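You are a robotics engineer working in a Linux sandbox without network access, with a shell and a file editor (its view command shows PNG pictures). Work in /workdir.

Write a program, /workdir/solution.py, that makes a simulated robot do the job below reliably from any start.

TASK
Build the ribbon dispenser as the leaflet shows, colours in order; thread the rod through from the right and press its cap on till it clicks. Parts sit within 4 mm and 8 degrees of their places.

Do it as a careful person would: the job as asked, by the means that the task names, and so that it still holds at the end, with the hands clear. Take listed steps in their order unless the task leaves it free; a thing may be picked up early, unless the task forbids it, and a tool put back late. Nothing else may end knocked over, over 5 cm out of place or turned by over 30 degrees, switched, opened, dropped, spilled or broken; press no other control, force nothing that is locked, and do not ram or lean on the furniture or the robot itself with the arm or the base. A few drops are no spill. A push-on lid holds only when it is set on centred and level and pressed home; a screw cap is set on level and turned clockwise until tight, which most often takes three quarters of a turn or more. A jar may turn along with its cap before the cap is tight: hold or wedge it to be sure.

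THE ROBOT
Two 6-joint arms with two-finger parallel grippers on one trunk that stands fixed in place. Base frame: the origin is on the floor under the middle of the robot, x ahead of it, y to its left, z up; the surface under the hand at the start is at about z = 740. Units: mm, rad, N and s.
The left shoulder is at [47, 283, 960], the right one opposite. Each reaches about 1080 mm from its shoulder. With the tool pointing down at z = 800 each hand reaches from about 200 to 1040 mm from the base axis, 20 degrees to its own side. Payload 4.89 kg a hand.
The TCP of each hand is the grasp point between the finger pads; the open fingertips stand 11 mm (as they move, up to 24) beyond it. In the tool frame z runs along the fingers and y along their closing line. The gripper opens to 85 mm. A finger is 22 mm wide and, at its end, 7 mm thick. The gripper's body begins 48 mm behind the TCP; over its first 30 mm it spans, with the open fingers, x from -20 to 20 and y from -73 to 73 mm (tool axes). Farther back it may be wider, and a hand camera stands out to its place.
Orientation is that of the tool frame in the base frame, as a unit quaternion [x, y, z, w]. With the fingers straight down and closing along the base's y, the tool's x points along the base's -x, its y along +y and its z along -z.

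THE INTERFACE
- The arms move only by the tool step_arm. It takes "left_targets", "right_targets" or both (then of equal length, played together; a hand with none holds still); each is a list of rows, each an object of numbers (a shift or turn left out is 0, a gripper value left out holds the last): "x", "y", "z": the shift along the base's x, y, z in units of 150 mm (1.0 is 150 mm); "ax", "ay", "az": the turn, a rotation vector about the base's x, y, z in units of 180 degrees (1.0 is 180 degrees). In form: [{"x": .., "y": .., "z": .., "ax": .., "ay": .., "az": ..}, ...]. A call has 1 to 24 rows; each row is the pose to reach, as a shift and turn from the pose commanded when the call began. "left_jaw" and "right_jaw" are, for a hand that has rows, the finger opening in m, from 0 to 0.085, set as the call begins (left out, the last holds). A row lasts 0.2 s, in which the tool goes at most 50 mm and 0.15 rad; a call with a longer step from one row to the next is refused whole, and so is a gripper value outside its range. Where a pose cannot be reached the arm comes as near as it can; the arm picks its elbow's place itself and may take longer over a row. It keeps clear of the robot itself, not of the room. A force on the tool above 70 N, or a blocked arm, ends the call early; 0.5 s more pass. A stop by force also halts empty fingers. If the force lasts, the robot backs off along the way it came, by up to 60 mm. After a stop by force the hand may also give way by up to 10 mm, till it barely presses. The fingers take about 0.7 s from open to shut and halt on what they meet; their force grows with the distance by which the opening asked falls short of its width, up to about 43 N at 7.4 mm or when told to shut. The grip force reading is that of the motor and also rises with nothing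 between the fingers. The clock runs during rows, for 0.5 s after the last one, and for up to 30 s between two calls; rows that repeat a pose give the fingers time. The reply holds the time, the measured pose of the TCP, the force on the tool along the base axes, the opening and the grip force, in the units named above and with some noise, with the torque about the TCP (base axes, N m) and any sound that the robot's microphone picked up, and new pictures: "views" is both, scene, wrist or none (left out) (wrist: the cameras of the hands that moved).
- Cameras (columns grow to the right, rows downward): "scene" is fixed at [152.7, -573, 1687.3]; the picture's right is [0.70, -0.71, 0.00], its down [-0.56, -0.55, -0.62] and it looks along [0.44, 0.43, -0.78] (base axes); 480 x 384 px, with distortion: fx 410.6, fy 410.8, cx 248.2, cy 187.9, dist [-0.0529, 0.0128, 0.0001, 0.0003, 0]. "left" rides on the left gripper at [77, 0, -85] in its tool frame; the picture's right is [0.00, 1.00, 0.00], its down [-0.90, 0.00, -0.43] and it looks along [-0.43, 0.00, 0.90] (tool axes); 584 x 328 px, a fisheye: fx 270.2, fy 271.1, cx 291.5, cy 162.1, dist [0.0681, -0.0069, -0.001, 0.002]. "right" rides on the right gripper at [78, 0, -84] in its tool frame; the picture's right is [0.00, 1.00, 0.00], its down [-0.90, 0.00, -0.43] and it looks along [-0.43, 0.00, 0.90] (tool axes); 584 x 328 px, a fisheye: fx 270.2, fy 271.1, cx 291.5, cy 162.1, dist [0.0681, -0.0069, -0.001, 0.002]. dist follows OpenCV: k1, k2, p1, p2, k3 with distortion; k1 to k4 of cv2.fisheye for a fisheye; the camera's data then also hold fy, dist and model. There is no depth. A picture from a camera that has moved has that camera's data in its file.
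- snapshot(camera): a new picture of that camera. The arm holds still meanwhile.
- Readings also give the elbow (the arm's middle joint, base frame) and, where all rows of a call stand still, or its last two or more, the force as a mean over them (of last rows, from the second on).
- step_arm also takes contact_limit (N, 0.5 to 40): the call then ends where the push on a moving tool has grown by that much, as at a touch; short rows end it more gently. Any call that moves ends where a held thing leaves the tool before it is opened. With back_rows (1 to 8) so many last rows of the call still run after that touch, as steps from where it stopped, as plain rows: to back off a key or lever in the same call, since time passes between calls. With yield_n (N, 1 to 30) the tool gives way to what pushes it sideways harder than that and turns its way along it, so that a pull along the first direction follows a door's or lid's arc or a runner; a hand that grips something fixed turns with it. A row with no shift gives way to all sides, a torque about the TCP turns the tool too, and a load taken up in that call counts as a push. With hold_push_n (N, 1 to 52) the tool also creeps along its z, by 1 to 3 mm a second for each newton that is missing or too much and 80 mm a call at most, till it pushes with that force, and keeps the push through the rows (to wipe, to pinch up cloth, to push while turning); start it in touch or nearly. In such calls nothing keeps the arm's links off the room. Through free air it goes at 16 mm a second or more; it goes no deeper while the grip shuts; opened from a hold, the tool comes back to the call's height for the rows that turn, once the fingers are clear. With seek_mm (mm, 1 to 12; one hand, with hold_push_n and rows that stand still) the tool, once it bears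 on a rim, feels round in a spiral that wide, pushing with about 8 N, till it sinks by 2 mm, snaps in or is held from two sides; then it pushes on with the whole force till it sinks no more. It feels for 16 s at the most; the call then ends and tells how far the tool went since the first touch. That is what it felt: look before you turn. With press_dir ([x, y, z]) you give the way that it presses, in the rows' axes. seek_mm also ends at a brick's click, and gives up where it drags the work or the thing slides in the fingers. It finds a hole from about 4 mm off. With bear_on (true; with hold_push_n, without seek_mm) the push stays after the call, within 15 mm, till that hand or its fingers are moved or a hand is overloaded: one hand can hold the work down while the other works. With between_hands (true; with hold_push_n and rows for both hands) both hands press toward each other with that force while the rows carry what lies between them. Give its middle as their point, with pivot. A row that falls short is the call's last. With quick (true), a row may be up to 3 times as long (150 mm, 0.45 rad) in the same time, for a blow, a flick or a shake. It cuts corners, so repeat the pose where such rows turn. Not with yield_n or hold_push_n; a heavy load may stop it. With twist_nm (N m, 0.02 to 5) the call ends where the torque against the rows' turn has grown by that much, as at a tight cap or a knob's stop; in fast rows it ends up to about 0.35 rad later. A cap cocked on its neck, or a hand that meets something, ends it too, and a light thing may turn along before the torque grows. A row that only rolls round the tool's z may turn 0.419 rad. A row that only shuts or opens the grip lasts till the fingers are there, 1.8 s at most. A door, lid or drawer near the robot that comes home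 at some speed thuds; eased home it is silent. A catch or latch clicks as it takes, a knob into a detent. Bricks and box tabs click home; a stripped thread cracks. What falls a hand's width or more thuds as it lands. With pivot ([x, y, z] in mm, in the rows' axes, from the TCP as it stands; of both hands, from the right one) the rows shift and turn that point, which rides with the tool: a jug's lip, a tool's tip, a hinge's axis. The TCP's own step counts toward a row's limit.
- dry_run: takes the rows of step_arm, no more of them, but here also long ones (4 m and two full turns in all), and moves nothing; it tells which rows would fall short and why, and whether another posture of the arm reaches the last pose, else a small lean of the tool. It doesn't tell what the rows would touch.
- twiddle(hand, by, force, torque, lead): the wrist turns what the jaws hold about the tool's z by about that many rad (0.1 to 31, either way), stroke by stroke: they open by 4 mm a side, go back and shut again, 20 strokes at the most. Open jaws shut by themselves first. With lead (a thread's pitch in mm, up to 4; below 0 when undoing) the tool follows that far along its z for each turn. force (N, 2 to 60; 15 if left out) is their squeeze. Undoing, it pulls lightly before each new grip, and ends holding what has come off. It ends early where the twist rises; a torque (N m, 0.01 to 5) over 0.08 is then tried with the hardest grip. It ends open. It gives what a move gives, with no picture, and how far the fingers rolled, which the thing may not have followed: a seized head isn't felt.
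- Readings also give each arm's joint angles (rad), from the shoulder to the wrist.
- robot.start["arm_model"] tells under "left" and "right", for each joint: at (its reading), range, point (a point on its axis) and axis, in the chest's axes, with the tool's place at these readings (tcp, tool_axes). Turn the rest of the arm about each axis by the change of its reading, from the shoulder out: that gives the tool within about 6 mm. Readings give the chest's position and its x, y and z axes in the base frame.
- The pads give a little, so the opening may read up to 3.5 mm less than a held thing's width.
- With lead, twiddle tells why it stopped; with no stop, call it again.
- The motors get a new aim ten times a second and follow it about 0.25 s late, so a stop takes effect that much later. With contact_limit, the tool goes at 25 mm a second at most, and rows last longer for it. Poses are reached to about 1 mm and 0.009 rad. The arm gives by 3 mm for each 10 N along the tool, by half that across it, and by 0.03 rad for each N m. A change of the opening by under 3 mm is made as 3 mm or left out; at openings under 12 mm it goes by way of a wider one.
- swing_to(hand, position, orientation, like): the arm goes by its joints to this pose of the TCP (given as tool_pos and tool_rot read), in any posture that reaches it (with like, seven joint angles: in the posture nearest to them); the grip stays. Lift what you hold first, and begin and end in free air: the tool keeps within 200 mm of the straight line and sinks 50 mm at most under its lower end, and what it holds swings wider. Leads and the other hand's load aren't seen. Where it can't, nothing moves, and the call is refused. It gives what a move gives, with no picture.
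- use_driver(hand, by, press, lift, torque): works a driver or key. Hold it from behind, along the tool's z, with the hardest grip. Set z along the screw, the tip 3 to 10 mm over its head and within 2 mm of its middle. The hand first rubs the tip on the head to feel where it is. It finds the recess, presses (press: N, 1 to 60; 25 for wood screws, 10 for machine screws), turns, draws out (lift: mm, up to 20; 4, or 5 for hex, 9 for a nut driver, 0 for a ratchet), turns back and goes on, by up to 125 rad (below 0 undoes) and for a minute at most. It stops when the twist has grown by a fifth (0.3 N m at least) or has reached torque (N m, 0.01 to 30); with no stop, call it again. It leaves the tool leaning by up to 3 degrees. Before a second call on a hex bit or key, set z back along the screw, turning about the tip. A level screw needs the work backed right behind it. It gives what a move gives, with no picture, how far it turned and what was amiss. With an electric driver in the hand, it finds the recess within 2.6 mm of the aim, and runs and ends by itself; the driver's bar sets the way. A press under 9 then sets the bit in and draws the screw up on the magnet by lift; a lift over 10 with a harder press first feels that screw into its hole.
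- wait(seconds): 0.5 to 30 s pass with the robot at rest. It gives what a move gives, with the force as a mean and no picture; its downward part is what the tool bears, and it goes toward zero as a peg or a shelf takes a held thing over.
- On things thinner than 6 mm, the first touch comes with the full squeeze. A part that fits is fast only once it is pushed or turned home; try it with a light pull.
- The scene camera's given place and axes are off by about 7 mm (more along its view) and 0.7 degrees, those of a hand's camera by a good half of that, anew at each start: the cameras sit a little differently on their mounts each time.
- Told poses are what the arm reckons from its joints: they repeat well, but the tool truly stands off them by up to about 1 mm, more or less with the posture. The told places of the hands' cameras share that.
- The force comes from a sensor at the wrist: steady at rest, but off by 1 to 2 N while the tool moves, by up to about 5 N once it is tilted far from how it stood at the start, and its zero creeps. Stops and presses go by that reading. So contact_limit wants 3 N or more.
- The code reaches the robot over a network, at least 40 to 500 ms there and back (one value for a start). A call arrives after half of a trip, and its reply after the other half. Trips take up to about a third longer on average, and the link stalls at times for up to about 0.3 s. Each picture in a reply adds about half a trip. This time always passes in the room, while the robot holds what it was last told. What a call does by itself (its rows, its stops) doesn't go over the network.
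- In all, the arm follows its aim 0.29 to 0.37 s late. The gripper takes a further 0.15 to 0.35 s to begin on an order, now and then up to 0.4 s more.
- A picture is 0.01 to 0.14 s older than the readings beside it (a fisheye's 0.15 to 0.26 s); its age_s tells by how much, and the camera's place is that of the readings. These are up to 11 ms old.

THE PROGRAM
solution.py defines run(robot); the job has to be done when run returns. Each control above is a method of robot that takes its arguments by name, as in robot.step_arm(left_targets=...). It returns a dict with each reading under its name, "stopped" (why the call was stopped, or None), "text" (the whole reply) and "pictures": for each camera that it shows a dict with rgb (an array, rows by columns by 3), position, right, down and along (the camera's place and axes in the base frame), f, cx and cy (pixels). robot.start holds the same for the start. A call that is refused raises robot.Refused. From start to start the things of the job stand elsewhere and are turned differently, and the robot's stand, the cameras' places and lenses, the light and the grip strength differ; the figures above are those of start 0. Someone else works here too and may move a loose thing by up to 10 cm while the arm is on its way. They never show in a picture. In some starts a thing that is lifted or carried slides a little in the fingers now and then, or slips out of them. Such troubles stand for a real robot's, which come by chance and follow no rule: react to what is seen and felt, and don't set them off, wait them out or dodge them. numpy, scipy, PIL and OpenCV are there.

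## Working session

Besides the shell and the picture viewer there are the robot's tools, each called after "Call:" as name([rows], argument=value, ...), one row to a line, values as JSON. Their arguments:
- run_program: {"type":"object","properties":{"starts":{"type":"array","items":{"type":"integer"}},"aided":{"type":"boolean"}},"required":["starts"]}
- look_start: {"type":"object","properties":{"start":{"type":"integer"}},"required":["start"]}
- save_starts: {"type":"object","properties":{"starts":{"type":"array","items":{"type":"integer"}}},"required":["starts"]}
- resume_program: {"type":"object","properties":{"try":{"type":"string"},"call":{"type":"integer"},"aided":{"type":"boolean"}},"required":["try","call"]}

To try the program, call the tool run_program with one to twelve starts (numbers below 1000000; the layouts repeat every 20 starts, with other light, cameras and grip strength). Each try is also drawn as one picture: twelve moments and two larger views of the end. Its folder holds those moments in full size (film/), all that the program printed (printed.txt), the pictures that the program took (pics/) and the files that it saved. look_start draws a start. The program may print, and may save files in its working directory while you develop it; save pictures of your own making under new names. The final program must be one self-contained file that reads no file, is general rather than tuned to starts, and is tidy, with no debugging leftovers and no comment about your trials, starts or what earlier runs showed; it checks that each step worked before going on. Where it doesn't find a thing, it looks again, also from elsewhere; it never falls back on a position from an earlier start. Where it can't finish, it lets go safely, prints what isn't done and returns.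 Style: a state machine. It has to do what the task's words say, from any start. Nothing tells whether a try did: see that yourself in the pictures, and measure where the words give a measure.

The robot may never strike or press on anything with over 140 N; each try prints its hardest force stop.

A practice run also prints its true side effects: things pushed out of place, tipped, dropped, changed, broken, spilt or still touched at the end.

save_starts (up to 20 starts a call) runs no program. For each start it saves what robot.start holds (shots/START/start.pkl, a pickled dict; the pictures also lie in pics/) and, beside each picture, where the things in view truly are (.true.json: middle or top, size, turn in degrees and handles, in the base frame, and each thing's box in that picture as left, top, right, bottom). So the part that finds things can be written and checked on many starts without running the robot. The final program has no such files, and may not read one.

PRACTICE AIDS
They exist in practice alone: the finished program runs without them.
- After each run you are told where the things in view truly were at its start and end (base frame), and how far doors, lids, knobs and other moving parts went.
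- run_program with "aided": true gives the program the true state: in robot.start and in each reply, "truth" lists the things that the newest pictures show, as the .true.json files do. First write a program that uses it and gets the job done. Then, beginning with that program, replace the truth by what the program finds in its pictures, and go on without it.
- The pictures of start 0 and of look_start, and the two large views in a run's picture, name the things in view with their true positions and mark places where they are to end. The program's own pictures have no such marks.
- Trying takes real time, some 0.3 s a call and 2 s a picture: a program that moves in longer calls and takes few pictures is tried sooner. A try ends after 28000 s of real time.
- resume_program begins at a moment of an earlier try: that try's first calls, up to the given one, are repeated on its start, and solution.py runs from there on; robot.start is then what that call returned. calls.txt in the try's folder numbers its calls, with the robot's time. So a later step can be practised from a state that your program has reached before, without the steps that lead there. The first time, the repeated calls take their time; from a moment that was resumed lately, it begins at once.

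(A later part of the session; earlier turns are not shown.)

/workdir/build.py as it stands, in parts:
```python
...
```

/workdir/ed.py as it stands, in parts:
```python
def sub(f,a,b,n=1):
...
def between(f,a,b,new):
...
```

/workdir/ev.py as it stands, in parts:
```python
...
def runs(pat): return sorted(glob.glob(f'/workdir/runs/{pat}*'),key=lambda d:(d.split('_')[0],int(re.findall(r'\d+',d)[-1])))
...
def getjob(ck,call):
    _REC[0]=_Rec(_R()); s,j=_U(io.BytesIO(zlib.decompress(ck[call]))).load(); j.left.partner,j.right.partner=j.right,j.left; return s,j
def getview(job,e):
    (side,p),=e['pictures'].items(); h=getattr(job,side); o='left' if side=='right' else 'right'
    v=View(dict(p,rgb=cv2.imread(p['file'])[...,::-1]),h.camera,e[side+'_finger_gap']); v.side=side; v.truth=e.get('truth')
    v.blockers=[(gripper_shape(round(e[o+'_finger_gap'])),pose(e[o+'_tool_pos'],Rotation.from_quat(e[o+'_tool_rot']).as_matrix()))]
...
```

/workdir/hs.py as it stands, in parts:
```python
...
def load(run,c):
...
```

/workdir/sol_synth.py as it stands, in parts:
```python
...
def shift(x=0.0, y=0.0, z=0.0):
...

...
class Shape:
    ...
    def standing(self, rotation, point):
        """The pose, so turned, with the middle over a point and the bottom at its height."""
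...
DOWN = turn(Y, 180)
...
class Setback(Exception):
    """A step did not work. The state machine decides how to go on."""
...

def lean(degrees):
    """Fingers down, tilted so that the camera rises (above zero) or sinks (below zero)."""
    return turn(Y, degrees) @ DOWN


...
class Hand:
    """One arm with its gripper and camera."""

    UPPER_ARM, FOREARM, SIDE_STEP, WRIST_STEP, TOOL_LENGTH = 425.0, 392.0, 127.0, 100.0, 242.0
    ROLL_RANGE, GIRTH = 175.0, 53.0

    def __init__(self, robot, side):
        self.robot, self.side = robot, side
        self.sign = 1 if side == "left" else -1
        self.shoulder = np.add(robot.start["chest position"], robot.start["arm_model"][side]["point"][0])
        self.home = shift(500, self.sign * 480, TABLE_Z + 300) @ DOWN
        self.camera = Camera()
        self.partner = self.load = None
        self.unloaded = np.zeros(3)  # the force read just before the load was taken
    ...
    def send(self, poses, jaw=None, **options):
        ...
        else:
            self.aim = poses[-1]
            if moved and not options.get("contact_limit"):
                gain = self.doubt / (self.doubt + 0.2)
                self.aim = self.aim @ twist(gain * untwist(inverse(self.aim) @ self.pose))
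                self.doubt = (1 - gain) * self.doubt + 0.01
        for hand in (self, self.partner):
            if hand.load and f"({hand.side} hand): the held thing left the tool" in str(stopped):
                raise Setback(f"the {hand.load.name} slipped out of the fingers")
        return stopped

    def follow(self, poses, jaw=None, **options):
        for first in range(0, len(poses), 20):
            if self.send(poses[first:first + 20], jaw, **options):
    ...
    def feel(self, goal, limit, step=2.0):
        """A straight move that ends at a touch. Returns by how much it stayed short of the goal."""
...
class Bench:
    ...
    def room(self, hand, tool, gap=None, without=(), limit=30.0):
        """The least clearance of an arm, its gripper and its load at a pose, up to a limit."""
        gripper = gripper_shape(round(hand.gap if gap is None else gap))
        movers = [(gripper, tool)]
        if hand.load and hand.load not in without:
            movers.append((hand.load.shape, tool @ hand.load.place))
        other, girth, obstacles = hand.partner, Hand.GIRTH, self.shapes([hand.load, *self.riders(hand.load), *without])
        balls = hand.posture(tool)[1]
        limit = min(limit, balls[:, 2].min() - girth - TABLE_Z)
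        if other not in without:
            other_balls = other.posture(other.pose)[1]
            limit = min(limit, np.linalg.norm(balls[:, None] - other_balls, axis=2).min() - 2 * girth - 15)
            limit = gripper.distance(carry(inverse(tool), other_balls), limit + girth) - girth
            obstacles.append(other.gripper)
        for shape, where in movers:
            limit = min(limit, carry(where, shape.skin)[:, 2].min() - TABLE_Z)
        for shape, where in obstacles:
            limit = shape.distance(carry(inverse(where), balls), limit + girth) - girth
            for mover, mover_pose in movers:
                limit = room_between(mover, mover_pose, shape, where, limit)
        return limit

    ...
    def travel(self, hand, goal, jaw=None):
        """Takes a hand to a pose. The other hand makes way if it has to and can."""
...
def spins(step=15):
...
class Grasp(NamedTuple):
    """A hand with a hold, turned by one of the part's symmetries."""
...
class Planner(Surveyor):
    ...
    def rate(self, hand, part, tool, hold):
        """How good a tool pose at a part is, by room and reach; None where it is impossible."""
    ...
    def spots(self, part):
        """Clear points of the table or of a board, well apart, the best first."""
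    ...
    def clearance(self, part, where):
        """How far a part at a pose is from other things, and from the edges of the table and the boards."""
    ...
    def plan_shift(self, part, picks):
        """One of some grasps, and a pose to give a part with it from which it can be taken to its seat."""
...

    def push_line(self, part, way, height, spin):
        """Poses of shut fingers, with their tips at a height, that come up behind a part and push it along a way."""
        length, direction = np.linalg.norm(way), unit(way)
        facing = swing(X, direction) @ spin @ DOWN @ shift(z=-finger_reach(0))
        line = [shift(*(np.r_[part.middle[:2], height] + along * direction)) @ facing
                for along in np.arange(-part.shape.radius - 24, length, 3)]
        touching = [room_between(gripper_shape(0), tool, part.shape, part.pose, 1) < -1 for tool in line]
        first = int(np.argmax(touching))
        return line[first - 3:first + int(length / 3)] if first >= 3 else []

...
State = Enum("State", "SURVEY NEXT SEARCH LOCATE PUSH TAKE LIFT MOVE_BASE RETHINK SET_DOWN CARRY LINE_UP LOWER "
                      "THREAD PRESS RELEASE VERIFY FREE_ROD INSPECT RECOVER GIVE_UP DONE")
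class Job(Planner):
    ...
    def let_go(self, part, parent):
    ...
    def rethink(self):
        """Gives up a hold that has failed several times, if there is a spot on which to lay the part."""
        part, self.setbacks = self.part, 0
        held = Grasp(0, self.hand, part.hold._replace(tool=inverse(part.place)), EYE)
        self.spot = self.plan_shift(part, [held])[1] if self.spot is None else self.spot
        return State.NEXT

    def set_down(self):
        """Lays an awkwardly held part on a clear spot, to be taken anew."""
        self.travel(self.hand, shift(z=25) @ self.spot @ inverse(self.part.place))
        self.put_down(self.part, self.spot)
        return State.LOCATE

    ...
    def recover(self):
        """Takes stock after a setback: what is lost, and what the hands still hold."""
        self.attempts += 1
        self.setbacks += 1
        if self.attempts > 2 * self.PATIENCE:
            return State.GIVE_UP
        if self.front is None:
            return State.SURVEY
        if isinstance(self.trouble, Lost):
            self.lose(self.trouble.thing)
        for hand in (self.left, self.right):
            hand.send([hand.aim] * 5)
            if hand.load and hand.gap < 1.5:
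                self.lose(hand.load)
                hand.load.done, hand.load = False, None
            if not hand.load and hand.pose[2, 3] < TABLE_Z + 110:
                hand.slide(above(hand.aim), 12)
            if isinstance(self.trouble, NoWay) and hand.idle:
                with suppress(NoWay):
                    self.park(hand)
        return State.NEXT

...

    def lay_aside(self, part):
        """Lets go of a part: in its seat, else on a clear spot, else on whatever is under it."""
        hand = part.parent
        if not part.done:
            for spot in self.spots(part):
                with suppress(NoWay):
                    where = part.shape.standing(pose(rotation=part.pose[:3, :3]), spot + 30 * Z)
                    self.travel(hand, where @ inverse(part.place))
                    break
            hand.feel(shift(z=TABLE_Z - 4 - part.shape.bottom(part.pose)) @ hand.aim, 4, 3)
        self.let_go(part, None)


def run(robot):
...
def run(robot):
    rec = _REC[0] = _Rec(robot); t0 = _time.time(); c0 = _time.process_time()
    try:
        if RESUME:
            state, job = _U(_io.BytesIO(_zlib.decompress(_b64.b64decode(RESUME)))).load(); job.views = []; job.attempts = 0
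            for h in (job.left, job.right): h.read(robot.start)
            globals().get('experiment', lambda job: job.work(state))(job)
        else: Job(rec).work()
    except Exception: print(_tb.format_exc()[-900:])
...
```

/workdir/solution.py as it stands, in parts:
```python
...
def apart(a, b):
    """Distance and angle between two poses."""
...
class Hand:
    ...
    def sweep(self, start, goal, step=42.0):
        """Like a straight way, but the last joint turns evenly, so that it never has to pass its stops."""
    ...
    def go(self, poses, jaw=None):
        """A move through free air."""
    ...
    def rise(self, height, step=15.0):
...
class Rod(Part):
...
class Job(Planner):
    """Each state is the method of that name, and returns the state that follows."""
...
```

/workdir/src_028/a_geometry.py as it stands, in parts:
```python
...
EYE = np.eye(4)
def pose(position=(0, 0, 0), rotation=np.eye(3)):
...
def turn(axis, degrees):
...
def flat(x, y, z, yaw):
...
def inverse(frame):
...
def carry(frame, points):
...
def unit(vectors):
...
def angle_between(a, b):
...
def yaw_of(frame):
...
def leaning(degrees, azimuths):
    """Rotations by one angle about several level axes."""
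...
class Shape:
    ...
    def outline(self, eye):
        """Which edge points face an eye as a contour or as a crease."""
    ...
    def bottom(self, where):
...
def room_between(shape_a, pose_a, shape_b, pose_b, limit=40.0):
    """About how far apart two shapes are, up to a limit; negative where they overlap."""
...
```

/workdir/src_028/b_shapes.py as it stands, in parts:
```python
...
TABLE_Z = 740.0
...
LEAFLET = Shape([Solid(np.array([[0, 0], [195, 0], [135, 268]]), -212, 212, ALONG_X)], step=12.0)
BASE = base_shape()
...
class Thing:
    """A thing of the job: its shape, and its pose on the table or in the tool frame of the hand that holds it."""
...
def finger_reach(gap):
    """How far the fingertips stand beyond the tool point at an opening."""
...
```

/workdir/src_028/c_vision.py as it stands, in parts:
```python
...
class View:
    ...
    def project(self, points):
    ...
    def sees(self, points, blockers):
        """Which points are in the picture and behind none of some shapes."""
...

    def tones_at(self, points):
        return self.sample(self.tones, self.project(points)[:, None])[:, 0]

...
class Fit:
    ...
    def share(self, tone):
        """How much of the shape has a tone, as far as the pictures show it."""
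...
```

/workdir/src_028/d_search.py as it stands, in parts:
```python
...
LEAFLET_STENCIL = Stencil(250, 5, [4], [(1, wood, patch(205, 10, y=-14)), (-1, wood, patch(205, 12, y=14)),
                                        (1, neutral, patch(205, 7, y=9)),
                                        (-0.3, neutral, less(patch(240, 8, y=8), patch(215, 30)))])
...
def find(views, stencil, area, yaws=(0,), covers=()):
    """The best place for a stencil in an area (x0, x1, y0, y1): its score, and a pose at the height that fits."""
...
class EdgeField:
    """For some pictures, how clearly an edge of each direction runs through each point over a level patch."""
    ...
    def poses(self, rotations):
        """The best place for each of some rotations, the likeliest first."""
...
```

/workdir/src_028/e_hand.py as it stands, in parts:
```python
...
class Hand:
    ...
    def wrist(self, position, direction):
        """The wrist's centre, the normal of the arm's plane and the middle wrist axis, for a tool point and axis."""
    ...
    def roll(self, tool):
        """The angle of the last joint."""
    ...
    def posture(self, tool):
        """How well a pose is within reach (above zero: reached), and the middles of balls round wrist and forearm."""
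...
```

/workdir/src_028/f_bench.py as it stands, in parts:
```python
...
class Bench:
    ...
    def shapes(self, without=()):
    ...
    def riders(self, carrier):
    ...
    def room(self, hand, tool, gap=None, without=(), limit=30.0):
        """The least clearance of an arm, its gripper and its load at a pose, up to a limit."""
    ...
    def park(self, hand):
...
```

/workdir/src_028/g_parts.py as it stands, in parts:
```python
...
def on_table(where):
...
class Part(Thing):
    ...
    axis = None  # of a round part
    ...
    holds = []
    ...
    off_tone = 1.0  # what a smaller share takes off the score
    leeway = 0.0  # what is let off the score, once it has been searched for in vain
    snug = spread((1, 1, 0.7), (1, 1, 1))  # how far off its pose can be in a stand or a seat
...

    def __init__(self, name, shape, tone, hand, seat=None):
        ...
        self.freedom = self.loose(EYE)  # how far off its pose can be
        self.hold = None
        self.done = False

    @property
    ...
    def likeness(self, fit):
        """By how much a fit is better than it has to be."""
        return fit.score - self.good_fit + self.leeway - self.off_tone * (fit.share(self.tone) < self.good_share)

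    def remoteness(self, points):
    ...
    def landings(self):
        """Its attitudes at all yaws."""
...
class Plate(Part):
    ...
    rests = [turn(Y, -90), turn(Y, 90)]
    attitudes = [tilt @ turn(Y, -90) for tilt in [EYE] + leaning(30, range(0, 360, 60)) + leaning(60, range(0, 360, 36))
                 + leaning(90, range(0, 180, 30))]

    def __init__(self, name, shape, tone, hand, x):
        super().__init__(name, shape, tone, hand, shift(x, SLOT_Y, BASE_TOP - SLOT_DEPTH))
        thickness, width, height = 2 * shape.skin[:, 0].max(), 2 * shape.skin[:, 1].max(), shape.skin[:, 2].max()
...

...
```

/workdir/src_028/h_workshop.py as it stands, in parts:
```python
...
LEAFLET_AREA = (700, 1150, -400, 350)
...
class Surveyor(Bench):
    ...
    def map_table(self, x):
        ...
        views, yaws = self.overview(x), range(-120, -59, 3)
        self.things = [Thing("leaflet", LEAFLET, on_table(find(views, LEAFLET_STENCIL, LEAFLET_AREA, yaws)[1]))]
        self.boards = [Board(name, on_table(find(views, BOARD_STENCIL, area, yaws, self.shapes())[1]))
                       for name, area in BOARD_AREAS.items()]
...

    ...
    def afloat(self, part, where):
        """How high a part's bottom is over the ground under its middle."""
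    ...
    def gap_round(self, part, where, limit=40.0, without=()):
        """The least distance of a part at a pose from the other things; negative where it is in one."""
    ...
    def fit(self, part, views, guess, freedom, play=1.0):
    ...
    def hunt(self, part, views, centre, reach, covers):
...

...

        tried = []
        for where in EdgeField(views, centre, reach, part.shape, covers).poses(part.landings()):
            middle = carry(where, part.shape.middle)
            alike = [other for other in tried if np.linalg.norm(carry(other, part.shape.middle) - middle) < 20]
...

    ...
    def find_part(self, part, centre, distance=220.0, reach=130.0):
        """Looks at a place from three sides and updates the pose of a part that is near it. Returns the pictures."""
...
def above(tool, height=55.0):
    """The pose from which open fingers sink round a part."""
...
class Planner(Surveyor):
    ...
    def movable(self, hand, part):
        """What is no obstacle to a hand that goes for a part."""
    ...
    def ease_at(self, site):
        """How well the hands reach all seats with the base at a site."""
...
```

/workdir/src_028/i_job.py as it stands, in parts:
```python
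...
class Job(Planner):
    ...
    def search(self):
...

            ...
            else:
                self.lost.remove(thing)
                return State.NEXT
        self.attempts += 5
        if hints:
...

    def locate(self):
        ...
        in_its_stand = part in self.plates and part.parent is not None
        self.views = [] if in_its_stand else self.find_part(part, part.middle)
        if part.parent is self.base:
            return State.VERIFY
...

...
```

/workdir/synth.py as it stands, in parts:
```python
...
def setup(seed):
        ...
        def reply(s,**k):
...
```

```bash
cd /workdir; cat ed.py; cat > p.py <<'E'
from ed import *
sub('c','''    def tones_at(self, points):''','''    def less_edges(self, shapes):
        """A copy in which the edges of some shapes are blanked out."""
        view = copy(self)
        view.free = self.free.copy()
        for shape, where in shapes:
            points = carry(where, shape.points[shape.outline(carry(inverse(where), self.pose[:3, 3]))])
            for column, row in self.project(points[self.sees(points, [])]).astype(int).tolist():
                cv2.circle(view.free, (column, row), 3, 0, -1)
        return view

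    def tones_at(self, points):''')
between('g','''    attitudes = [tilt @ turn(Y, -90) for tilt in [EYE]''','''
    def __init__(self, name, shape, tone, hand, x):''','''    attitudes = [turn(Y, -tilt) for tilt in (*range(0, 121, 15), 150)]
    attitudes += [tilt @ turn(Y, -90) for tilt in leaning(30, (30, 150, 210, 330)) + leaning(90, (0, 30, 60, 120, 150))
                  + leaning(60, (18, 54, 126, 162, 198, 234, 306, 342))]
''')
sub('g','''        self.hold = None
        self.done = False
''','''        self.mirages = []  # where it seemed to be, and was not found on a closer look
        self.hold = None
        self.done = False
''')
sub('g','''        return fit.score - self.good_fit + self.leeway - self.off_tone * (fit.share(self.tone) < self.good_share)
''','''        refuted = sum(np.linalg.norm(carry(fit.pose, self.shape.middle) - mirage) < 15 for mirage in self.mirages)
        doubts = 0.04 * refuted + self.off_tone * (fit.share(self.tone) < self.good_share)
        return fit.score - self.good_fit + self.leeway - doubts
''')
sub('g','''    leeway = 0.0  # what is let off the score, once it has been searched for in vain''','''    leeway = 0.0  # what is let off the score after a search''')
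sub('h','''        self.things = [Thing("leaflet", LEAFLET, on_table(find(views, LEAFLET_STENCIL, LEAFLET_AREA, yaws)[1]))]
''','''        self.leaflet = Thing("leaflet", LEAFLET, on_table(find(views, LEAFLET_STENCIL, LEAFLET_AREA, yaws)[1]))
        self.things = [self.leaflet]
''')
sub('h','''            return fit.count > 0.15 * len(part.shape.points) and part.shape.bottom(fit.pose) > TABLE_Z - 9 \\
''','''            borne = self.afloat(part, fit.pose) < 16 or self.gap_round(part, fit.pose, 10, [self.leaflet]) < 8
            return borne and fit.count > 0.15 * len(part.shape.points) and part.shape.bottom(fit.pose) > TABLE_Z - 9 \\
''')
sub('h','''        tried = []
        for where in EdgeField(views, centre, reach, part.shape, covers).poses(part.landings()):
''','''        tried, strange = [], [view.less_edges(self.shapes([part, *self.riders(part)])) for view in views]
        for where in EdgeField(strange, centre, reach, part.shape, covers).poses(part.landings()):
''')
sub('i','''                self.lost.remove(thing)
''','''                self.lost.remove(thing)
                thing.leeway = max(thing.leeway, 0.04)
''')
sub('i','''        self.views = [] if in_its_stand else self.find_part(part, part.middle)
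''','''        part.mirages.append(part.middle)
''') if 0 else None
E
python p.py; cat synth.py; cat mock.py | head -120
```

```text
def sub(f,a,b,n=1):
    import glob; f=glob.glob('/workdir/src/'+f+'*')[0] if len(f)==1 else f
    s=open(f).read(); assert s.count(a)>=1,(f,a); s=s.replace(a,b) if n==0 else s.replace(a,b,n); open(f,'w').write(s)
def between(f,a,b,new):
    import glob; f=glob.glob('/workdir/src/'+f+'*')[0] if len(f)==1 else f
    s=open(f).read(); i=s.index(a); j=s.index(b,i) if b else len(s); open(f,'w').write(s[:i]+new+s[j:])
"""Kinematic dry run on random layouts drawn like the 20 known ones. python synth.py SEED... [-v]"""
import sys,pickle,io,time,numpy as np,contextlib,re
from scipy.spatial.transform import Rotation as Rot
L=pickle.load(open('/workdir/layouts.pkl','rb'))
def setup(seed):
    ns={'__name__':'sol'}; exec(compile(open('/workdir/sol_synth.py').read(),'solution.py','exec'),ns); g=type('g',(),ns); G=lambda k:ns[k]
    rng=np.random.default_rng(seed); U=rng.uniform; flat,shift,turn,carry,inverse=(ns[k] for k in('flat','shift','turn','carry','inverse'))
    class R:
        offline=True
        class Refused(Exception): pass
        start=dict(L[seed%20]['start'],pictures={}); clock=0; pics=0
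        def reply(s,**k):
            r={'heard':'snap','stopped':None,'text':'','pictures':{},'clock':s.clock}
            for h in ('left','right'):
                r[h+'_tool_pos']=s.p[h][:3,3].tolist(); r[h+'_tool_rot']=Rot.from_matrix(s.p[h][:3,:3]).as_quat().tolist()
                r[h+'_finger_gap']=s.g[h]; r[h+'_contact_force']=[0,0,0]; r[h+'_wrist_torque']=[0,0,0]
            return r
        def step_arm(s,**k):
            for h in ('left','right'):
                rows=k.get(h+'_targets')
                if not rows: continue
                assert 1<=len(rows)<=24,len(rows)
                p0=last=s.p[h]
                for r in rows:
                    p=ns['pose'](p0[:3,3]+150*np.array([r[a] for a in 'xyz']),Rot.from_rotvec(np.pi*np.array([r[a] for a in ('ax','ay','az')])).as_matrix()@p0[:3,:3])
                    dd,aa=ns['apart'](last,p); assert dd<=50 and aa<=8.59,(dd,aa); last=p
                    hand=getattr(job,h); e=hand.posture(p)[0]
                    if e<-5: print('reach:',ns['_STATE'][0],h,job.part and job.part.name)
                s.p[h]=last; s.clock+=0.2*len(rows)+1
                if h+'_jaw' in k:
                    s.g[h]=k[h+'_jaw']*1000
                    if s.g[h]==0 and ns['_STATE'][0]=='take': s.g[h]=job.part.hold.width
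            return s.reply()
    robot=R(); rec=ns['_REC'][0]=ns['_Rec'](robot); job=ns['Job'](rec)
    robot.p={h.side:h.aim for h in (job.left,job.right)}; robot.g={h.side:h.gap for h in (job.left,job.right)}
    class V(ns['View']):
        def __init__(s,h): s.tool=h.pose; s.camera=h.camera; s.blockers=[]; robot.pics+=1
    ns['Hand'].look=lambda s:V(s)
    def solved(s,*a,**k): s.score=1; s.count=100; return s
    ns['Fit'].solve=ns['Fit'].refine=ns['Fit'].search=solved
    ns['Fit'].share=lambda s,t:1
    ns['Surveyor'].tell_cap_ends=lambda s,v:None
    for c in ('Base','Plate','Roll','Rod','Cap','Guide'): ns[c].guesses=lambda s,*a:[]
    fit=ns['Surveyor'].fit
    def lower(self,part,views,guess,freedom,play=1.0):
        f=fit(self,part,views,guess,freedom,play)
        if isinstance(part,ns['Part']) and freedom is part.snug and part.parent is None: f.score=0
        if freedom.shape[1]==3 and ns['apart'](guess,part.pose)[1]>3: f.score=.6
        return f
    ns['Surveyor'].fit=lower
    push=ns['Planner'].plan_push
    def pushed(s,part):
        hand,line=push(s,part); s._after=shift(*(line[-1]-line[3])[:3,3])@part.pose; return hand,line
    ns['Planner'].plan_push=pushed
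    lose=ns['Surveyor'].lose
    def losing(s,part,near=None):
        if getattr(s,'_after',None) is not None: part.put(s._after); s._after=None
        lose(s,part,near)
    ns['Surveyor'].lose=losing
    edge=376+50*rng.integers(0,5); c=50*rng.integers(-3,3); job.front=(0,edge); rb=ns['room_between']
    while True:
        job.boards=[ns['Board']('divider board',flat(edge+U(185,260),c+290+U(-30,30),740,-90+np.clip(rng.normal()*9,-20,20))),
                    ns['Board']('ribbon board',flat(edge+U(170,240),c-285+U(-30,30),740,-90+np.clip(rng.normal()*9,-20,20)))]
        leaf=ns['Thing']('leaflet',G('LEAFLET'),flat(edge+U(385,500),c+U(-60,60),740,-90+np.clip(rng.normal()*10,-22,22)))
        base=flat(edge+U(160,285),c+U(-60,60),740,U(-180,180))
        if all(rb(G('BASE'),base,t.shape,t.pose)>2 for t in [leaf,*job.boards]) and all(rb(leaf.shape,leaf.pose,b.shape,b.pose)>5 for b in job.boards): break
    job.list_parts(*job.boards); job.base.put(base)
    job.things=[leaf,*job.plates,job.rod,job.base,*job.boards,ns['Thing']('cradles',G('CRADLES'),job.boards[1].pose).attach(job.boards[1])]
    def strew(part,board,reach,least):
        for k in range(5000):
            p=job.ground(board.middle+[U(-reach,reach),U(-reach,reach),0]); Rr=turn([0,0,1],U(-180,180))
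            w=part.shape.standing(Rr,p); skin=carry(w,part.shape.skin); off=job.off_boards(skin); mid=job.off_boards(p)
            if mid>0 and off.min()<0:
                l=carry(inverse(board.pose),p); out=np.array([np.sign(l[0]),0,0]) if abs(l[0])-115>abs(l[1])-130 else np.array([0,np.sign(l[1]),0])
                if part is job.guide:
                    k=np.sign((board.middle-p)@Rr[:3,0]); tilts=[Rr@turn([0,1,0],-k*t) for t in np.arange(0,12,.5)]
                else: tilts=[turn(np.cross([0,0,1],board.pose[:3,:3]@out),t)@Rr for t in np.arange(0,30,.5)]
                w=next((w for w in (part.shape.standing(t,p) for t in tilts) if rb(part.shape,w,board.shape,board.pose)>-.3),None)
                if w is None: continue
            if job.inland(skin).min()>-15 and job.inland(p)>10 and job.gap_round(part,w,40,job.boards)>least and (part is not job.cap or mid<-15): break
        part.put(w); job.things.append(part)
    strew(job.cap,job.boards[0],100,12); strew(job.guide,job.boards[0],200,4)
    for r in job.rolls: strew(r,job.boards[1],200,8)
    ns['Surveyor'].overview(job,660)
    for hand,board in zip((job.left,job.right),job.boards):
        job.park(hand.partner)
        for offset, distance, yaw, tilt in (([-20, 60, 0], 260, -60, -12), ([-70, 0, 0], 240, 0, 15),([-20, -60, 0], 260, 60, -12)):
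            job.look_at(hand, carry(board.pose, [0, 0, 14]) + offset, yaw, tilt, distance)
    job.park(job.right)
    return ns,job,robot,rec,(int(edge),int(c))
if __name__=='__main__':
  for seed in [int(a) for a in sys.argv[1:] if a.isdigit()]:
    t=time.process_time(); out=io.StringIO()
    try:
        with contextlib.redirect_stdout(out): ns,job,robot,rec,info=setup(seed); job.work(ns['State'].NEXT)
    except Exception as e: import traceback; out.write('crash: '+traceback.format_exc()[-500:])
    Ls=out.getvalue().split('\n')
    if '-v' in sys.argv: print('\n'.join(l for l in Ls if not l.startswith('     f')))
    notes=list(dict.fromkeys(re.sub(r' +',' ',l.strip())[:100] for l in Ls if re.match(r'[A-Za-z_ ]+: ',l) and 'plan: hold' not in l or 'PUSH' in l or 'SET_DOWN' in l))
    print(seed,info,'OK' if 'is built' in out.getvalue() else 'FAIL',rec.n,'cpu %.0f'%(time.process_time()-t),' | '.join(notes[:6]),flush=True)
"""Kinematic dry run of the logic: the survey replays a run's pictures, later fits are stubs. python mock.py LAYOUT [-v]"""
import sys,pickle,glob,io,zlib,time,numpy as np,contextlib,cv2
from scipy.spatial.transform import Rotation as Rot
def rundir(n):
    for pat in ('014','012','011'):
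        d=glob.glob(f'/workdir/runs/{pat}_start{n}')
        if d: return d[0]
def setup(n):
    ns={'__name__':'sol'}; exec(compile(open('/workdir/solution.py').read(),'solution.py','exec'),ns)
    d=rundir(n); log=pickle.load(open(d+'/log.pkl','rb'))
    files={c:sorted(glob.glob(d+f'/pics/*_{c}.png'),key=lambda f:int(f.split('/')[-1].split('_')[0])) for c in ('left','right','scene')}
    pics=[]; T={}
    for k,(_,_,e) in enumerate(log):
        for c,p in e.get('pictures',{}).items():
            p['file']=files[c].pop(0) if files[c] else None
            if k: pics.append((c,p,e))
    for c,p,e in [(0,0,log[0][2])]+pics[:10]:
        for t in e.get('truth') or []: T.setdefault((t['name'],tuple(np.round(np.array(t['centre'])/8))),t)
    R=Rot
    class R:
        offline=True
        class Refused(Exception): pass
        start=log[0][2]; clock=0; pics=0; real=True
        def reply(s,**k):
            r={'heard':'snap','stopped':None,'text':'','pictures':{},'clock':s.clock}
            for h in ('left','right'):
                r[h+'_tool_pos']=s.p[h][:3,3].tolist(); r[h+'_tool_rot']=Rot.from_matrix(s.p[h][:3,:3]).as_quat().tolist()
                r[h+'_finger_gap']=s.g[h]; r[h+'_contact_force']=[0,0,0]; r[h+'_wrist_torque']=[0,0,0]
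            return r
        def wait(s,**k): return s.reply()
        def step_arm(s,**k):
            for h in ('left','right'):
                rows=k.get(h+'_targets')
                if not rows: continue
                assert 1<=len(rows)<=24,len(rows)
                p0=last=s.p[h]
                for r in rows:
                    p=ns['pose'](p0[:3,3]+150*np.array([r[a] for a in 'xyz']),Rot.from_rotvec(np.pi*np.array([r[a] for a in ('ax','ay','az')])).as_matrix()@p0[:3,:3])
                    dd,aa=ns['apart'](last,p); assert dd<=50 and aa<=8.59,(dd,aa); last=p
                s.p[h]=last; s.clock+=0.2*len(rows)+1
                if h+'_jaw' in k:
                    s.g[h]=k[h+'_jaw']*1000; assert 0<=s.g[h]<=85
                    if s.g[h]==0: s.g[h]=job.part.hold.width
                if k.get('views') and s.real:
                    i=next(i for i,x in enumerate(pics) if x[0]==h); c,p,e=pics.pop(i)
                    r=s.reply(); r['pictures']={h:dict(p,rgb=cv2.imread(p['file'])[...,::-1])}; r['truth']=e.get('truth'); return r
            return s.reply()
    robot=R(); rec=ns['_REC'][0]=ns['_Rec'](robot); job=ns['Job'](rec)
    robot.p={h.side:h.aim for h in (job.left,job.right)}; robot.g={h.side:h.gap for h in (job.left,job.right)}
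    with contextlib.redirect_stdout(io.StringIO()): job.survey()
    T=list(T.values())
    for p in job.parts:
        ts=[t for t in T if t['name']==ns['_NAMES'][id(p.shape)]]
        e=min([np.linalg.norm(p.middle-t['centre']) for t in ts]+[999])
        if e>9 or p in job.lost: print('survey:',p.name,'off by %.0f'%e,'LOST'*(p in job.lost))
    robot.real=False
    class V(ns['View']):
        def __init__(s,h): s.tool=h.pose; s.camera=h.camera; s.blockers=[]; robot.pics+=1
    ns['Hand'].look=lambda s:V(s)
    def solved(s,*a,**k): s.score=1; s.count=100; return s
    ns['Fit'].solve=ns['Fit'].refine=ns['Fit'].search=solved
    ns['Fit'].share=lambda s,t:1
    ns['Surveyor'].tell_cap_ends=lambda s,v:None
    tp=ns['Planner'].turning_poses
    def tps(s,r):
        p=tp(s,r); print('turning:',r.name,ns['carry'](ns['inverse'](s.base.pose)@p[0],r.place[:3,3]).round() if p else None); return p
    ns['Planner'].turning_poses=tps
    go=ns['Hand'].go
    def gos(h,poses,jaw=None):
        if h.load in job.rolls and ns['_STATE'][0]=='carry': print('   leg',len(poses),'tilt',[int(ns['angle_between']((p@h.load.place)[:3,2],np.array([0,0,1.]))) for p in poses[::2]],'z',[int((p@h.load.place)[2,3]-740) for p in poses[::2]])
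        return go(h,poses,jaw)
    ns['Hand'].go=gos
    for c in ('Base','Plate','Roll','Rod','Cap','Guide'): ns[c].guesses=lambda s,*a:[]
    fit=ns['Surveyor'].fit
    def lower(self,part,views,guess,freedom,play=1.0):
        f=fit(self,part,views,guess,freedom,play)
        if isinstance(part,ns['Part']) and freedom is part.snug and part.parent is None: f.score=0
        if freedom.shape[1]==3 and ns['apart'](guess,part.pose)[1]>3: f.score=.6
        return f
    ns['Surveyor'].fit=lower
    true_poses(ns,job,T); job.lost=[]
    return ns,job,ns['State'].NEXT,robot,rec
def true_poses(ns,job,T):
    def slope(c,tilt):
        b=min(job.boards,key=lambda b:np.linalg.norm(b.middle-c)); l=ns['carry'](ns['inverse'](b.pose),c)
        out=np.array([np.sign(l[0]),0,0]) if abs(l[0])-115>abs(l[1])-130 else np.array([0,np.sign(l[1]),0])
        return ns['turn'](np.cross([0,0,1],b.pose[:3,:3]@out),tilt)
    S,F=ns['shift'],ns['turn']
    for r in job.rolls:
        t=min([t for t in T if 'roll' in t['name']],key=lambda t:np.linalg.norm(r.middle-t['centre'])); r.put(S(*t['centre'])@slope(np.array(t['centre']),t['tilt']))
    for t in T:
        c=np.array(t['centre'])
        if t['name']=='rod cap': job.cap.put(S(*c))
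        if t['name']=='dispenser base': job.base.put(ns['flat'](c[0],c[1],740,t['yaw']))
        if t['name']=='ribbon guide':
            R=F([0,0,1],t['yaw'])
            if t['tilt']>45: R=R@F([1,0,0],90)
            else:
                b=job.boards[0]; k=np.sign((b.middle-c)@R[:3,0]); R=R@F([0,1,0],-k*t['tilt'])
            job.guide.put(S(*c)@R@S(z=-13))
if __name__=='__main__':
    ns,job,state,robot,rec=setup(sys.argv[1])
    t=time.process_time(); out=io.StringIO()
    try:
        with contextlib.redirect_stdout(out): job.work(state)
    finally:
        L=out.getvalue().split('\n')
        print('\n'.join(L if '-v' in sys.argv else [(p+' | '+l.strip()) for p,l in zip(['']+L,L) if ': ' in l or 'built' in l]))
        print(sys.argv[1],'calls',rec.n,'pics',robot.pics,'clock %.0f cpu %.0f'%(robot.clock,time.process_time()-t))
```

```bash
cd /workdir; cat > p.py <<'E'
from ed import *
sub('i','''        self.views = [] if in_its_stand else self.find_part(part, part.middle)
''','''        try:
            self.views = [] if in_its_stand else self.find_part(part, part.middle)
        except Lost:
            part.mirages.append(part.middle)
            raise
''')
sub('e','''def lean(degrees):''','''class Blocked(Setback):
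    """An arm has met something with its links."""


def lean(degrees):''')
sub('e','''    ROLL_RANGE, GIRTH = 175.0, 53.0
''','''    ROLL_RANGE = 175.0
    girth = 65.0  # the radius of its wrist and forearm
''')
sub('e','''                raise Setback(f"the {hand.load.name} slipped out of the fingers")
''','''                raise Setback(f"the {hand.load.name} slipped out of the fingers")
        if "arm was blocked" in str(stopped):
            self.girth += 12
            raise Blocked(f"the {self.side} arm has met something")
''')
sub('f','''other, girth, obstacles = hand.partner, Hand.GIRTH, self.shapes([hand.load, *self.riders(hand.load), *without])''',
'''other, girth, obstacles = hand.partner, hand.girth, self.shapes([hand.load, *self.riders(hand.load), *without])''')
sub('f','''axis=2).min() - 2 * girth - 15)''','''axis=2).min() - girth - other.girth)''')
sub('i','''        self.setbacks += 1
''','''        self.setbacks += 3 if isinstance(self.trouble, Blocked) else 1
''')
sub('h','''    def push_line(self''','''    def resting_place(self, part):
        """A pose on a clear spot at which to let go of a held part: lying, or else as it hangs under the hand."""
        hand, hold = part.parent, part.hold._replace(tool=inverse(part.place))
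        for attitude, spot, spin in product([*part.rests, DOWN @ part.place], self.spots(part), spins(30)):
            where = part.shape.standing(spin @ pose(rotation=attitude[:3, :3]), spot)
            if self.clearance(part, where) >= 15 and self.rate(hand, part, where @ hold.tool, hold) is not None:
                return where
        return None

    def push_line(self''')
between('i','''        """Gives up a hold that has failed''','''    def set_down''','''        """Gives up a hold that has failed several times, if there is a spot on which to lay the part."""
        part, self.setbacks = self.part, 0
        held = Grasp(0, self.hand, part.hold._replace(tool=inverse(part.place)), EYE)
        self.spot = self.plan_shift(part, [held])[1] if self.spot is None else None
        if self.spot is None:
            self.spot = self.resting_place(part)
        return State.NEXT

''')
between('i','''    def lay_aside''','''def run''','''    def lay_aside(self, part):
        """Lets go of a part: in its seat, else on a clear spot, else on whatever is under it."""
        hand = part.parent
        if not part.done:
            where = self.resting_place(part)
            if where is not None:
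                with suppress(NoWay):
                    self.travel(hand, shift(z=25) @ where @ inverse(part.place))
            hand.feel(shift(z=TABLE_Z - 4 - part.shape.bottom(part.pose)) @ hand.aim, 4, 3)
        self.let_go(part, None)


''')
sub('synth.py',"job.things=[leaf,","job.leaflet=leaf; job.things=[leaf,")
sub('ev.py',"j.left.partner,j.right.partner=j.right,j.left; return s,j","j.left.partner,j.right.partner=j.right,j.left\n    j.leaflet=j.things[0] if j.things else None\n    for p in j.things: p.__dict__.setdefault('mirages',[])\n    return s,j")
sub('dbg.py',"job.views = []; job.attempts = 0","job.views = []; job.attempts = 0; job.leaflet = job.things[0]\n            for p in job.things: p.__dict__.setdefault('mirages', [])")
E
python p.py; python build.py; cp solution.py sol_synth.py; python t51.py 028_start71:158 028_start79:116 025_start55:98 & python synth.py 44 53 79 -v | grep -v '^#' | grep -v '^     f' | head -40; wait
```

```text
2418 lines
start71 158 divider place 0 of 2 err 0.6 tilt 37 up [0.62 0.   0.79] sc 0.65 n224/226 share 0.96 gap -1.4 low 0.2 64s
start79 116 divider place 0 of 2 err 1.1 tilt 90 up [ 0.    1.   -0.01] sc 0.78 n189/226 share 0.82 gap 40.0 low -1.1 26s
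LOCATE: no room for the base
LOCATE: no room for the base
LOCATE: no room for the base
LOCATE: no room for the base
LOCATE: no room for the base
LOCATE: no room for the base
LOCATE: no room for the base
LOCATE: no room for the base
LOCATE: no room for the base
LOCATE: no room for the base
LOCATE: no room for the base
LOCATE: no room for the base
LOCATE: no room for the base
LOCATE: no room for the base
LOCATE: no room for the base
LOCATE: no room for the base
LOCATE: no room for the base
Not done: base, end plate, end plate, divider, divider, divider, divider, white roll, green roll, red roll, yellow roll, purple roll, rod, cap, guide

44 (526, -150) FAIL 101 cpu 48 LOCATE: no room for the base | Not done: base, end plate, end plate, divider, divider, divider, divider, white roll, green roll, re
LOCATE: no room for the base
LOCATE: no room for the base
LOCATE: no room for the base
LOCATE: no room for the base
LOCATE: no room for the base
LOCATE: no room for the base
LOCATE: no room for the base
LOCATE: no room for the base
LOCATE: no room for the base
LOCATE: no room for the base
LOCATE: no room for the base
LOCATE: no room for the base
LOCATE: no room for the base
LOCATE: no room for the base
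LOCATE: no room for the base
LOCATE: no room for the base
LOCATE: no room for the base
Not done: base, end plate, end plate, divider, divider, divider, divider, white roll, green roll, red roll, yellow roll, purple roll, rod, cap, guide

53 (526, -150) FAIL 101 cpu 46 LOCATE: no room for the base | Not done: base, end plate, end plate, divider, divider, divider, divider, white roll, green roll, re
start55 98 divider MISS [('-0.01', 271, '2.0 tilt 54'), ('-0.01', 267, '2.0 tilt 54'), ('-0.01', 257, '2.0 tilt 54')]
```

```bash
cd /workdir; cat > t71.py <<'E'
import sys,synth,numpy as np,pickle
np.set_printoptions(precision=0,suppress=True,linewidth=200)
for seed in (44,53):
    ns,job,robot,rec,info=synth.setup(seed); globals().update({k:v for k,v in ns.items() if not k.startswith('__')})
    print(seed,info,[(t.name,t.middle[:2],round(yaw_of(t.pose))) for t in job.things if t not in job.plates])
    middle=(job.boards[0].middle+job.boards[1].middle)/2
    for dx in range(-200,121,40):
        row=[]
        for dy in range(-80,121,40):
            site=flat(middle[0]+dx,middle[1]+dy,740,-90)
            b=min((room_between(BASE,site,t.shape,t.pose,120),t.name[:7]) for t in job.things if t is not job.base)
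            row.append('%4d %4d %-7s'%(job.ease_at(site),b[0],b[1]))
        print(int(middle[0]+dx),' | '.join(row))
    site=flat(middle[0]-80,middle[1],740,-90)
    print([(p.name,[int(p.hand.posture(site@shift(*(out*p.way_out))@p.seat@p.holds[0].tool)[0]) for out in (0,p.show)]) for p in job.parts[1:]])
L=pickle.load(open('layouts.pkl','rb')); print(L[0].keys())
E
python t71.py
```

```text
44 (526, -150) [('leaflet', array([1047., -137.]), -95), ('rod', array([ 605., -409.]), -93), ('base', array([ 805., -161.]), 158), ('divider board', array([730., 134.]), -80), ('ribbon board', array([ 707., -414.]), -93), ('cradles', array([ 606., -407.]), -93), ('cap', array([670.,  71.]), 124), ('guide', array([565., 153.]), -107), ('white roll', array([ 628., -223.]), -80), ('green roll', array([ 781., -307.]), -76), ('red roll', array([ 566., -305.]), -17), ('yellow roll', array([ 766., -404.]), -139), ('purple roll', array([ 872., -480.]), 105)]
518   41  -11 red rol |   68   -7 red rol |   64   26 white r |   61   26 white r |   60   10 guide   |   60  -10 guide  
558   19  -12 red rol |   51   -7 red rol |   63   -3 white r |   61   -5 white r |   60    0 divider |   60  -10 guide  
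598   -3  -10 red rol |   27   -7 red rol |   58   -3 white r |   61   -7 divider |   60   -9 divider |   60   -9 divider
638  -27   -8 ribbon  |    2   -3 white r |   32   -3 white r |   60   -7 divider |   60   -9 divider |   60   -9 divider
678  -53   -8 ribbon  |  -23   -3 white r |    4   -5 white r |   32   -9 white r |   59   -8 divider |   60   -8 cap    
718  -79   -8 green r |  -51   -4 green r |  -23    7 white r |    3    0 divider |   29   -8 divider |   54   -8 cap    
758 -107  -10 green r |  -79   -5 green r |  -52   34 green r |  -26    6 divider |    0   -8 divider |   23   -8 divider
798 -135  -10 green r | -108   -5 green r |  -81   34 green r |  -56   12 divider |  -32   -8 divider |   -9  -10 divider
838 -164   -9 ribbon  | -137   -5 green r | -112   34 green r |  -87   18 divider |  -64   -8 divider |  -41  -10 divider
[('end plate', [43, 32]), ('end plate', [156, 143]), ('divider', [134, 121]), ('divider', [113, 100]), ('divider', [91, 78]), ('divider', [68, 56]), ('white roll', [120, 120]), ('green roll', [120, 120]), ('red roll', [120, 120]), ('yellow roll', [120, 120]), ('purple roll', [120, 120]), ('rod', [121, 133]), ('cap', [64, 62]), ('guide', [139, 134])]
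53 (526, -150) [('leaflet', array([1088.,  -83.]), -86), ('rod', array([ 604., -448.]), -78), ('base', array([ 722., -174.]), 36), ('divider board', array([765., 130.]), -98), ('ribbon board', array([ 703., -425.]), -78), ('cradles', array([ 604., -446.]), -78), ('cap', array([791.,  66.]), 101), ('guide', array([601., -41.]), 143), ('white roll', array([ 765., -382.]), 73), ('green roll', array([ 671., -453.]), -118), ('red roll', array([ 747., -457.]), 133), ('yellow roll', array([ 670., -585.]), -45), ('purple roll', array([ 635., -343.]), -125)]
534   27   -1 ribbon  |   59   23 guide   |   64    0 guide   |   61  -10 guide   |   60  -10 guide   |   60  -10 guide  
574    4   -8 purple  |   36    6 guide   |   64  -10 guide   |   61  -10 guide   |   60  -10 guide   |   60  -10 guide  
614  -18   -8 purple  |   12  -10 guide   |   42  -10 guide   |   61  -10 guide   |   60  -10 guide   |   60  -10 guide  
654  -43   -8 purple  |  -13  -10 guide   |   15  -10 guide   |   44  -10 guide   |   60  -10 guide   |   60  -10 guide  
694  -69   -8 purple  |  -40  -10 guide   |  -11  -10 guide   |   16  -10 guide   |   43  -10 guide   |   60  -10 guide  
734  -96   -8 ribbon  |  -67   -4 guide   |  -39   -4 guide   |  -12   -4 guide   |   13   -7 divider |   37   -8 cap    
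774 -123   -9 ribbon  |  -95   -6 ribbon  |  -68   25 guide   |  -42    6 divider |  -17   -7 divider |    6  -10 divider
814 -151   -9 ribbon  | -124   -6 ribbon  |  -98   30 ribbon  |  -73    0 divider |  -49   -7 divider |  -25  -10 divider
854 -180   -8 ribbon  | -154   -6 ribbon  | -129   30 ribbon  | -104    0 divider |  -81   -9 divider |  -58  -10 divider
[('end plate', [27, 15]), ('end plate', [139, 126]), ('divider', [117, 105]), ('divider', [96, 84]), ('divider', [74, 62]), ('divider', [51, 40]), ('white roll', [120, 120]), ('green roll', [120, 120]), ('red roll', [120, 120]), ('yellow roll', [120, 120]), ('purple roll', [120, 120]), ('rod', [121, 133]), ('cap', [65, 63]), ('guide', [122, 118])]
dict_keys(['front', 'leaflet', 'boards', 'base', 'rolls', 'guide', 'cap', 'start'])
```

```bash
cd /workdir; cat > t71.py <<'E'
import sys,synth,numpy as np,pickle
np.set_printoptions(precision=0,suppress=True,linewidth=200)
L=pickle.load(open('layouts.pkl','rb'))
for k in range(20):
    l=L[k]; print(k,np.round(l['front'][1]),[b[:2,3] for b in l['boards']],l['base'][:2,3])
for seed in (79,14,57,108,123):
    ns,job,robot,rec,info=synth.setup(seed); globals().update({k:v for k,v in ns.items() if not k.startswith('__')})
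    rod=job.rod; h=job.right; job.park(job.left)
    print(seed,info,rod.pose[:3,3],round(yaw_of(rod.pose)))
    for hold in rod.holds:
        t=rod.pose@hold.tool; wo=job.movable(h,rod)+job.rolls
        print('  ease %.0f %.0f roll %.0f room %.1f %.1f'%(h.posture(t)[0],h.posture(above(t))[0],h.roll(t),job.room(h,t,22,wo),job.room(h,t,40,wo)))
E
python t71.py
```

```text
0 376.0 [array([621., 243.]), array([ 564., -357.])] [592. -64.]
1 476.0 [array([728., 246.]), array([ 677., -297.])] [705. -74.]
2 528.0 [array([741., 321.]), array([ 752., -260.])] [797.  42.]
3 524.0 [array([779., 201.]), array([ 698., -374.])] [754. -77.]
4 528.0 [array([731., 177.]), array([ 746., -399.])] [ 694. -156.]
5 376.0 [array([582., 219.]), array([ 548., -340.])] [648. -56.]
6 376.0 [array([616., 389.]), array([ 591., -196.])] [563.  50.]
7 476.0 [array([731., 208.]), array([ 655., -376.])] [664. -80.]
8 376.0 [array([595., 337.]), array([ 613., -260.])] [622.   7.]
9 528.0 [array([741., 377.]), array([ 724., -192.])] [712.  95.]
10 576.0 [array([823., 256.]), array([ 778., -315.])] [764. -17.]
11 448.0 [array([668., 268.]), array([ 662., -334.])] [718.  -3.]
12 376.0 [array([602., 164.]), array([ 581., -405.])] [629. -96.]
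13 376.0 [array([623., 156.]), array([ 575., -416.])] [ 564. -153.]
14 480.0 [array([676., 230.]), array([ 701., -382.])] [708. -91.]
15 376.0 [array([621., 224.]), array([ 612., -378.])] [555. -75.]
16 424.0 [array([625., 292.]), array([ 629., -260.])] [700. -22.]
17 428.0 [array([639., 233.]), array([ 651., -373.])] [598. -80.]
18 525.0 [array([724., 195.]), array([ 714., -353.])] [797. -67.]
19 426.0 [array([615., 294.]), array([ 599., -262.])] [704.  48.]
79 (376, 100) [ 430. -262.  768.] -106
  ease -59 -44 roll 98 room 4.0 5.3
  ease -59 -44 roll 98 room 5.6 6.9
  ease 24 42 roll -110 room 9.0 10.6
  ease 24 42 roll 70 room 9.0 10.6
14 (376, 50) [ 437. -275.  768.] -109
  ease -60 -45 roll 97 room 4.0 5.3
  ease -60 -44 roll 97 room 5.6 6.9
  ease 27 44 roll -111 room 9.0 10.6
  ease 27 44 roll 69 room 9.0 10.6
57 (376, 50) [ 457. -322.  768.] -101
  ease -4 11 roll 113 room 4.0 5.3
  ease -4 12 roll 113 room 5.6 6.9
  ease 33 51 roll -95 room 9.0 10.6
  ease 33 51 roll 85 room 9.0 10.6
108 (376, 100) [ 440. -263.  768.] -107
  ease -51 -37 roll 96 room 4.0 5.3
  ease -52 -37 roll 96 room 5.6 6.9
  ease 33 51 roll -110 room 9.0 10.6
  ease 33 51 roll 70 room 9.0 10.6
123 (376, 50) [ 448. -293.  768.] -96
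  ease -2 13 roll 113 room 4.0 5.3
  ease -2 13 roll 113 room 5.6 6.9
  ease 33 51 roll -95 room 9.0 10.6
  ease 33 51 roll 85 room 9.0 10.6
```

```bash
cd /workdir; cat > t71.py <<'E'
import sys,synth,numpy as np,pickle
np.set_printoptions(precision=0,suppress=True,linewidth=200)
for seed in (79,57,108):
    ns,job,robot,rec,info=synth.setup(seed); globals().update({k:v for k,v in ns.items() if not k.startswith('__')})
    rod=job.rod; self=h=job.right; job.park(job.left)
    for tilt in (-35,-25,-15,0,15,35):
      for spin in (180,0):
        tool=rod.pose@shift(x=12.5)@turn(Z,spin)@lean(tilt if spin else -tilt)@shift(z=4.5-finger_reach(22))
        centre, normal, axis = self.wrist(tool[:3, 3], tool[:3, 2])
        joint = centre - self.WRIST_STEP * axis + self.sign * self.SIDE_STEP * normal
        out = joint - self.shoulder; span = np.linalg.norm(out)
        along = min((span ** 2 + self.UPPER_ARM ** 2 - self.FOREARM ** 2) / (2 * span), self.UPPER_ARM)
        aside = np.sqrt(self.UPPER_ARM ** 2 - along ** 2)
        elbow = self.shoulder + along * unit(out) + aside * unit(np.cross(out, normal))
        if spin: print(seed,tilt,'span %.0f fold %.0f bend %.0f roll %.0f'%(span,angle_between(tool[:3, 2], joint - elbow),abs(90 - angle_between(tool[:3, 2], normal)),self.roll(tool)),centre,joint,elbow)
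E
python t71.py; python - <<'E'
import pickle,glob,numpy as np,re
from ev import *
lo=[]
for d in runs('02[5-8]'):
    try: log=pickle.load(open(d+'/log.pkl','rb'))
    except: continue
    for _,_,e in log:
        for s in ('left','right'):
            if s+'_joint angles' in e: lo.append(e[s+'_joint angles'])
lo=np.array(lo); print(lo.min(0),lo.max(0)); q=lo[:,3].max(); print(np.sqrt(425**2+392**2+2*425*392*np.cos(q)))
E
```

```text
79 -35 span 201 fold 39 bend 35 roll 98 [ 384. -418.  982.] [ 243. -497.  990.] [ 160. -462. 1371.]
79 -25 span 217 fold 30 bend 25 roll 89 [ 395. -380. 1005.] [ 265. -476. 1004.] [ 145. -443. 1376.]
79 -15 span 240 fold 25 bend 15 roll 81 [ 407. -339. 1020.] [ 291. -451. 1016.] [ 140. -431. 1377.]
79 0 span 282 fold 28 bend 0 roll 71 [ 426. -274. 1029.] [ 333. -406. 1029.] [ 149. -415. 1375.]
79 15 span 329 fold 40 bend 13 roll 61 [ 445. -209. 1020.] [ 374. -354. 1033.] [ 176. -396. 1368.]
79 35 span 397 fold 61 bend 27 roll 47 [ 468. -131.  982.] [ 427. -282. 1021.] [ 224. -358. 1347.]
57 -35 span 256 fold 46 bend 33 roll 113 [ 427. -482.  982.] [ 280. -544. 1004.] [ 158. -475. 1370.]
57 -25 span 259 fold 37 bend 24 roll 104 [ 434. -443. 1005.] [ 293. -520. 1015.] [ 149. -458. 1374.]
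57 -15 span 269 fold 31 bend 15 roll 96 [ 442. -401. 1020.] [ 310. -494. 1023.] [ 146. -446. 1375.]
57 0 span 292 fold 28 bend 0 roll 85 [ 455. -335. 1029.] [ 342. -450. 1029.] [ 156. -430. 1374.]
57 15 span 323 fold 36 bend 15 roll 75 [ 467. -268. 1020.] [ 376. -401. 1027.] [ 182. -413. 1367.]
57 35 span 373 fold 54 bend 32 roll 61 [ 483. -187.  982.] [ 419. -333. 1009.] [ 228. -380. 1348.]
108 -35 span 209 fold 38 bend 35 roll 96 [ 392. -418.  982.] [ 251. -498.  988.] [ 166. -463. 1369.]
108 -25 span 226 fold 30 bend 25 roll 88 [ 403. -381. 1005.] [ 274. -477. 1003.] [ 152. -445. 1374.]
108 -15 span 249 fold 25 bend 15 roll 80 [ 416. -340. 1020.] [ 300. -452. 1016.] [ 146. -432. 1376.]
108 0 span 291 fold 28 bend 0 roll 70 [ 436. -275. 1029.] [ 342. -407. 1029.] [ 156. -415. 1374.]
108 15 span 338 fold 41 bend 13 roll 61 [ 456. -211. 1020.] [ 384. -355. 1033.] [ 182. -395. 1366.]
108 35 span 406 fold 61 bend 27 roll 47 [ 480. -132.  982.] [ 437. -283. 1021.] [ 230. -358. 1345.]
[-0.83 -0.31  0.    0.04  0.64  0.49 -2.96] [1.05 1.49 0.   2.5  3.96 2.53 2.87]
260.28312037594515
```

```bash
cd /workdir; python build.py final; cat >> solution.py <<'E'


def run(robot):
    job = Job(robot); h = job.right
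    for x, y, yaw in ((470, -262, -106), (450, -262, -106), (430, -262, -106), (415, -250, -110), (400, -240, -110), (385, -230, -110)):
        tool = flat(x, y, 768, yaw) @ Rod.holds[0].tool
        try:
            for goal in (shift(z=100) @ tool, tool):
                h.go(h.sweep(h.aim, goal))
            print(x, 'ease', round(h.posture(tool)[0] + 260), apart(h.pose, tool), h.reply['right_joint angles'], h.reply['clock'])
            h.rise(100)
        except Exception as e:
            print(x, 'ease', round(h.posture(tool)[0] + 260), e, apart(h.pose, tool), h.reply['text'][-400:])
E
```

```text
2298 lines
```

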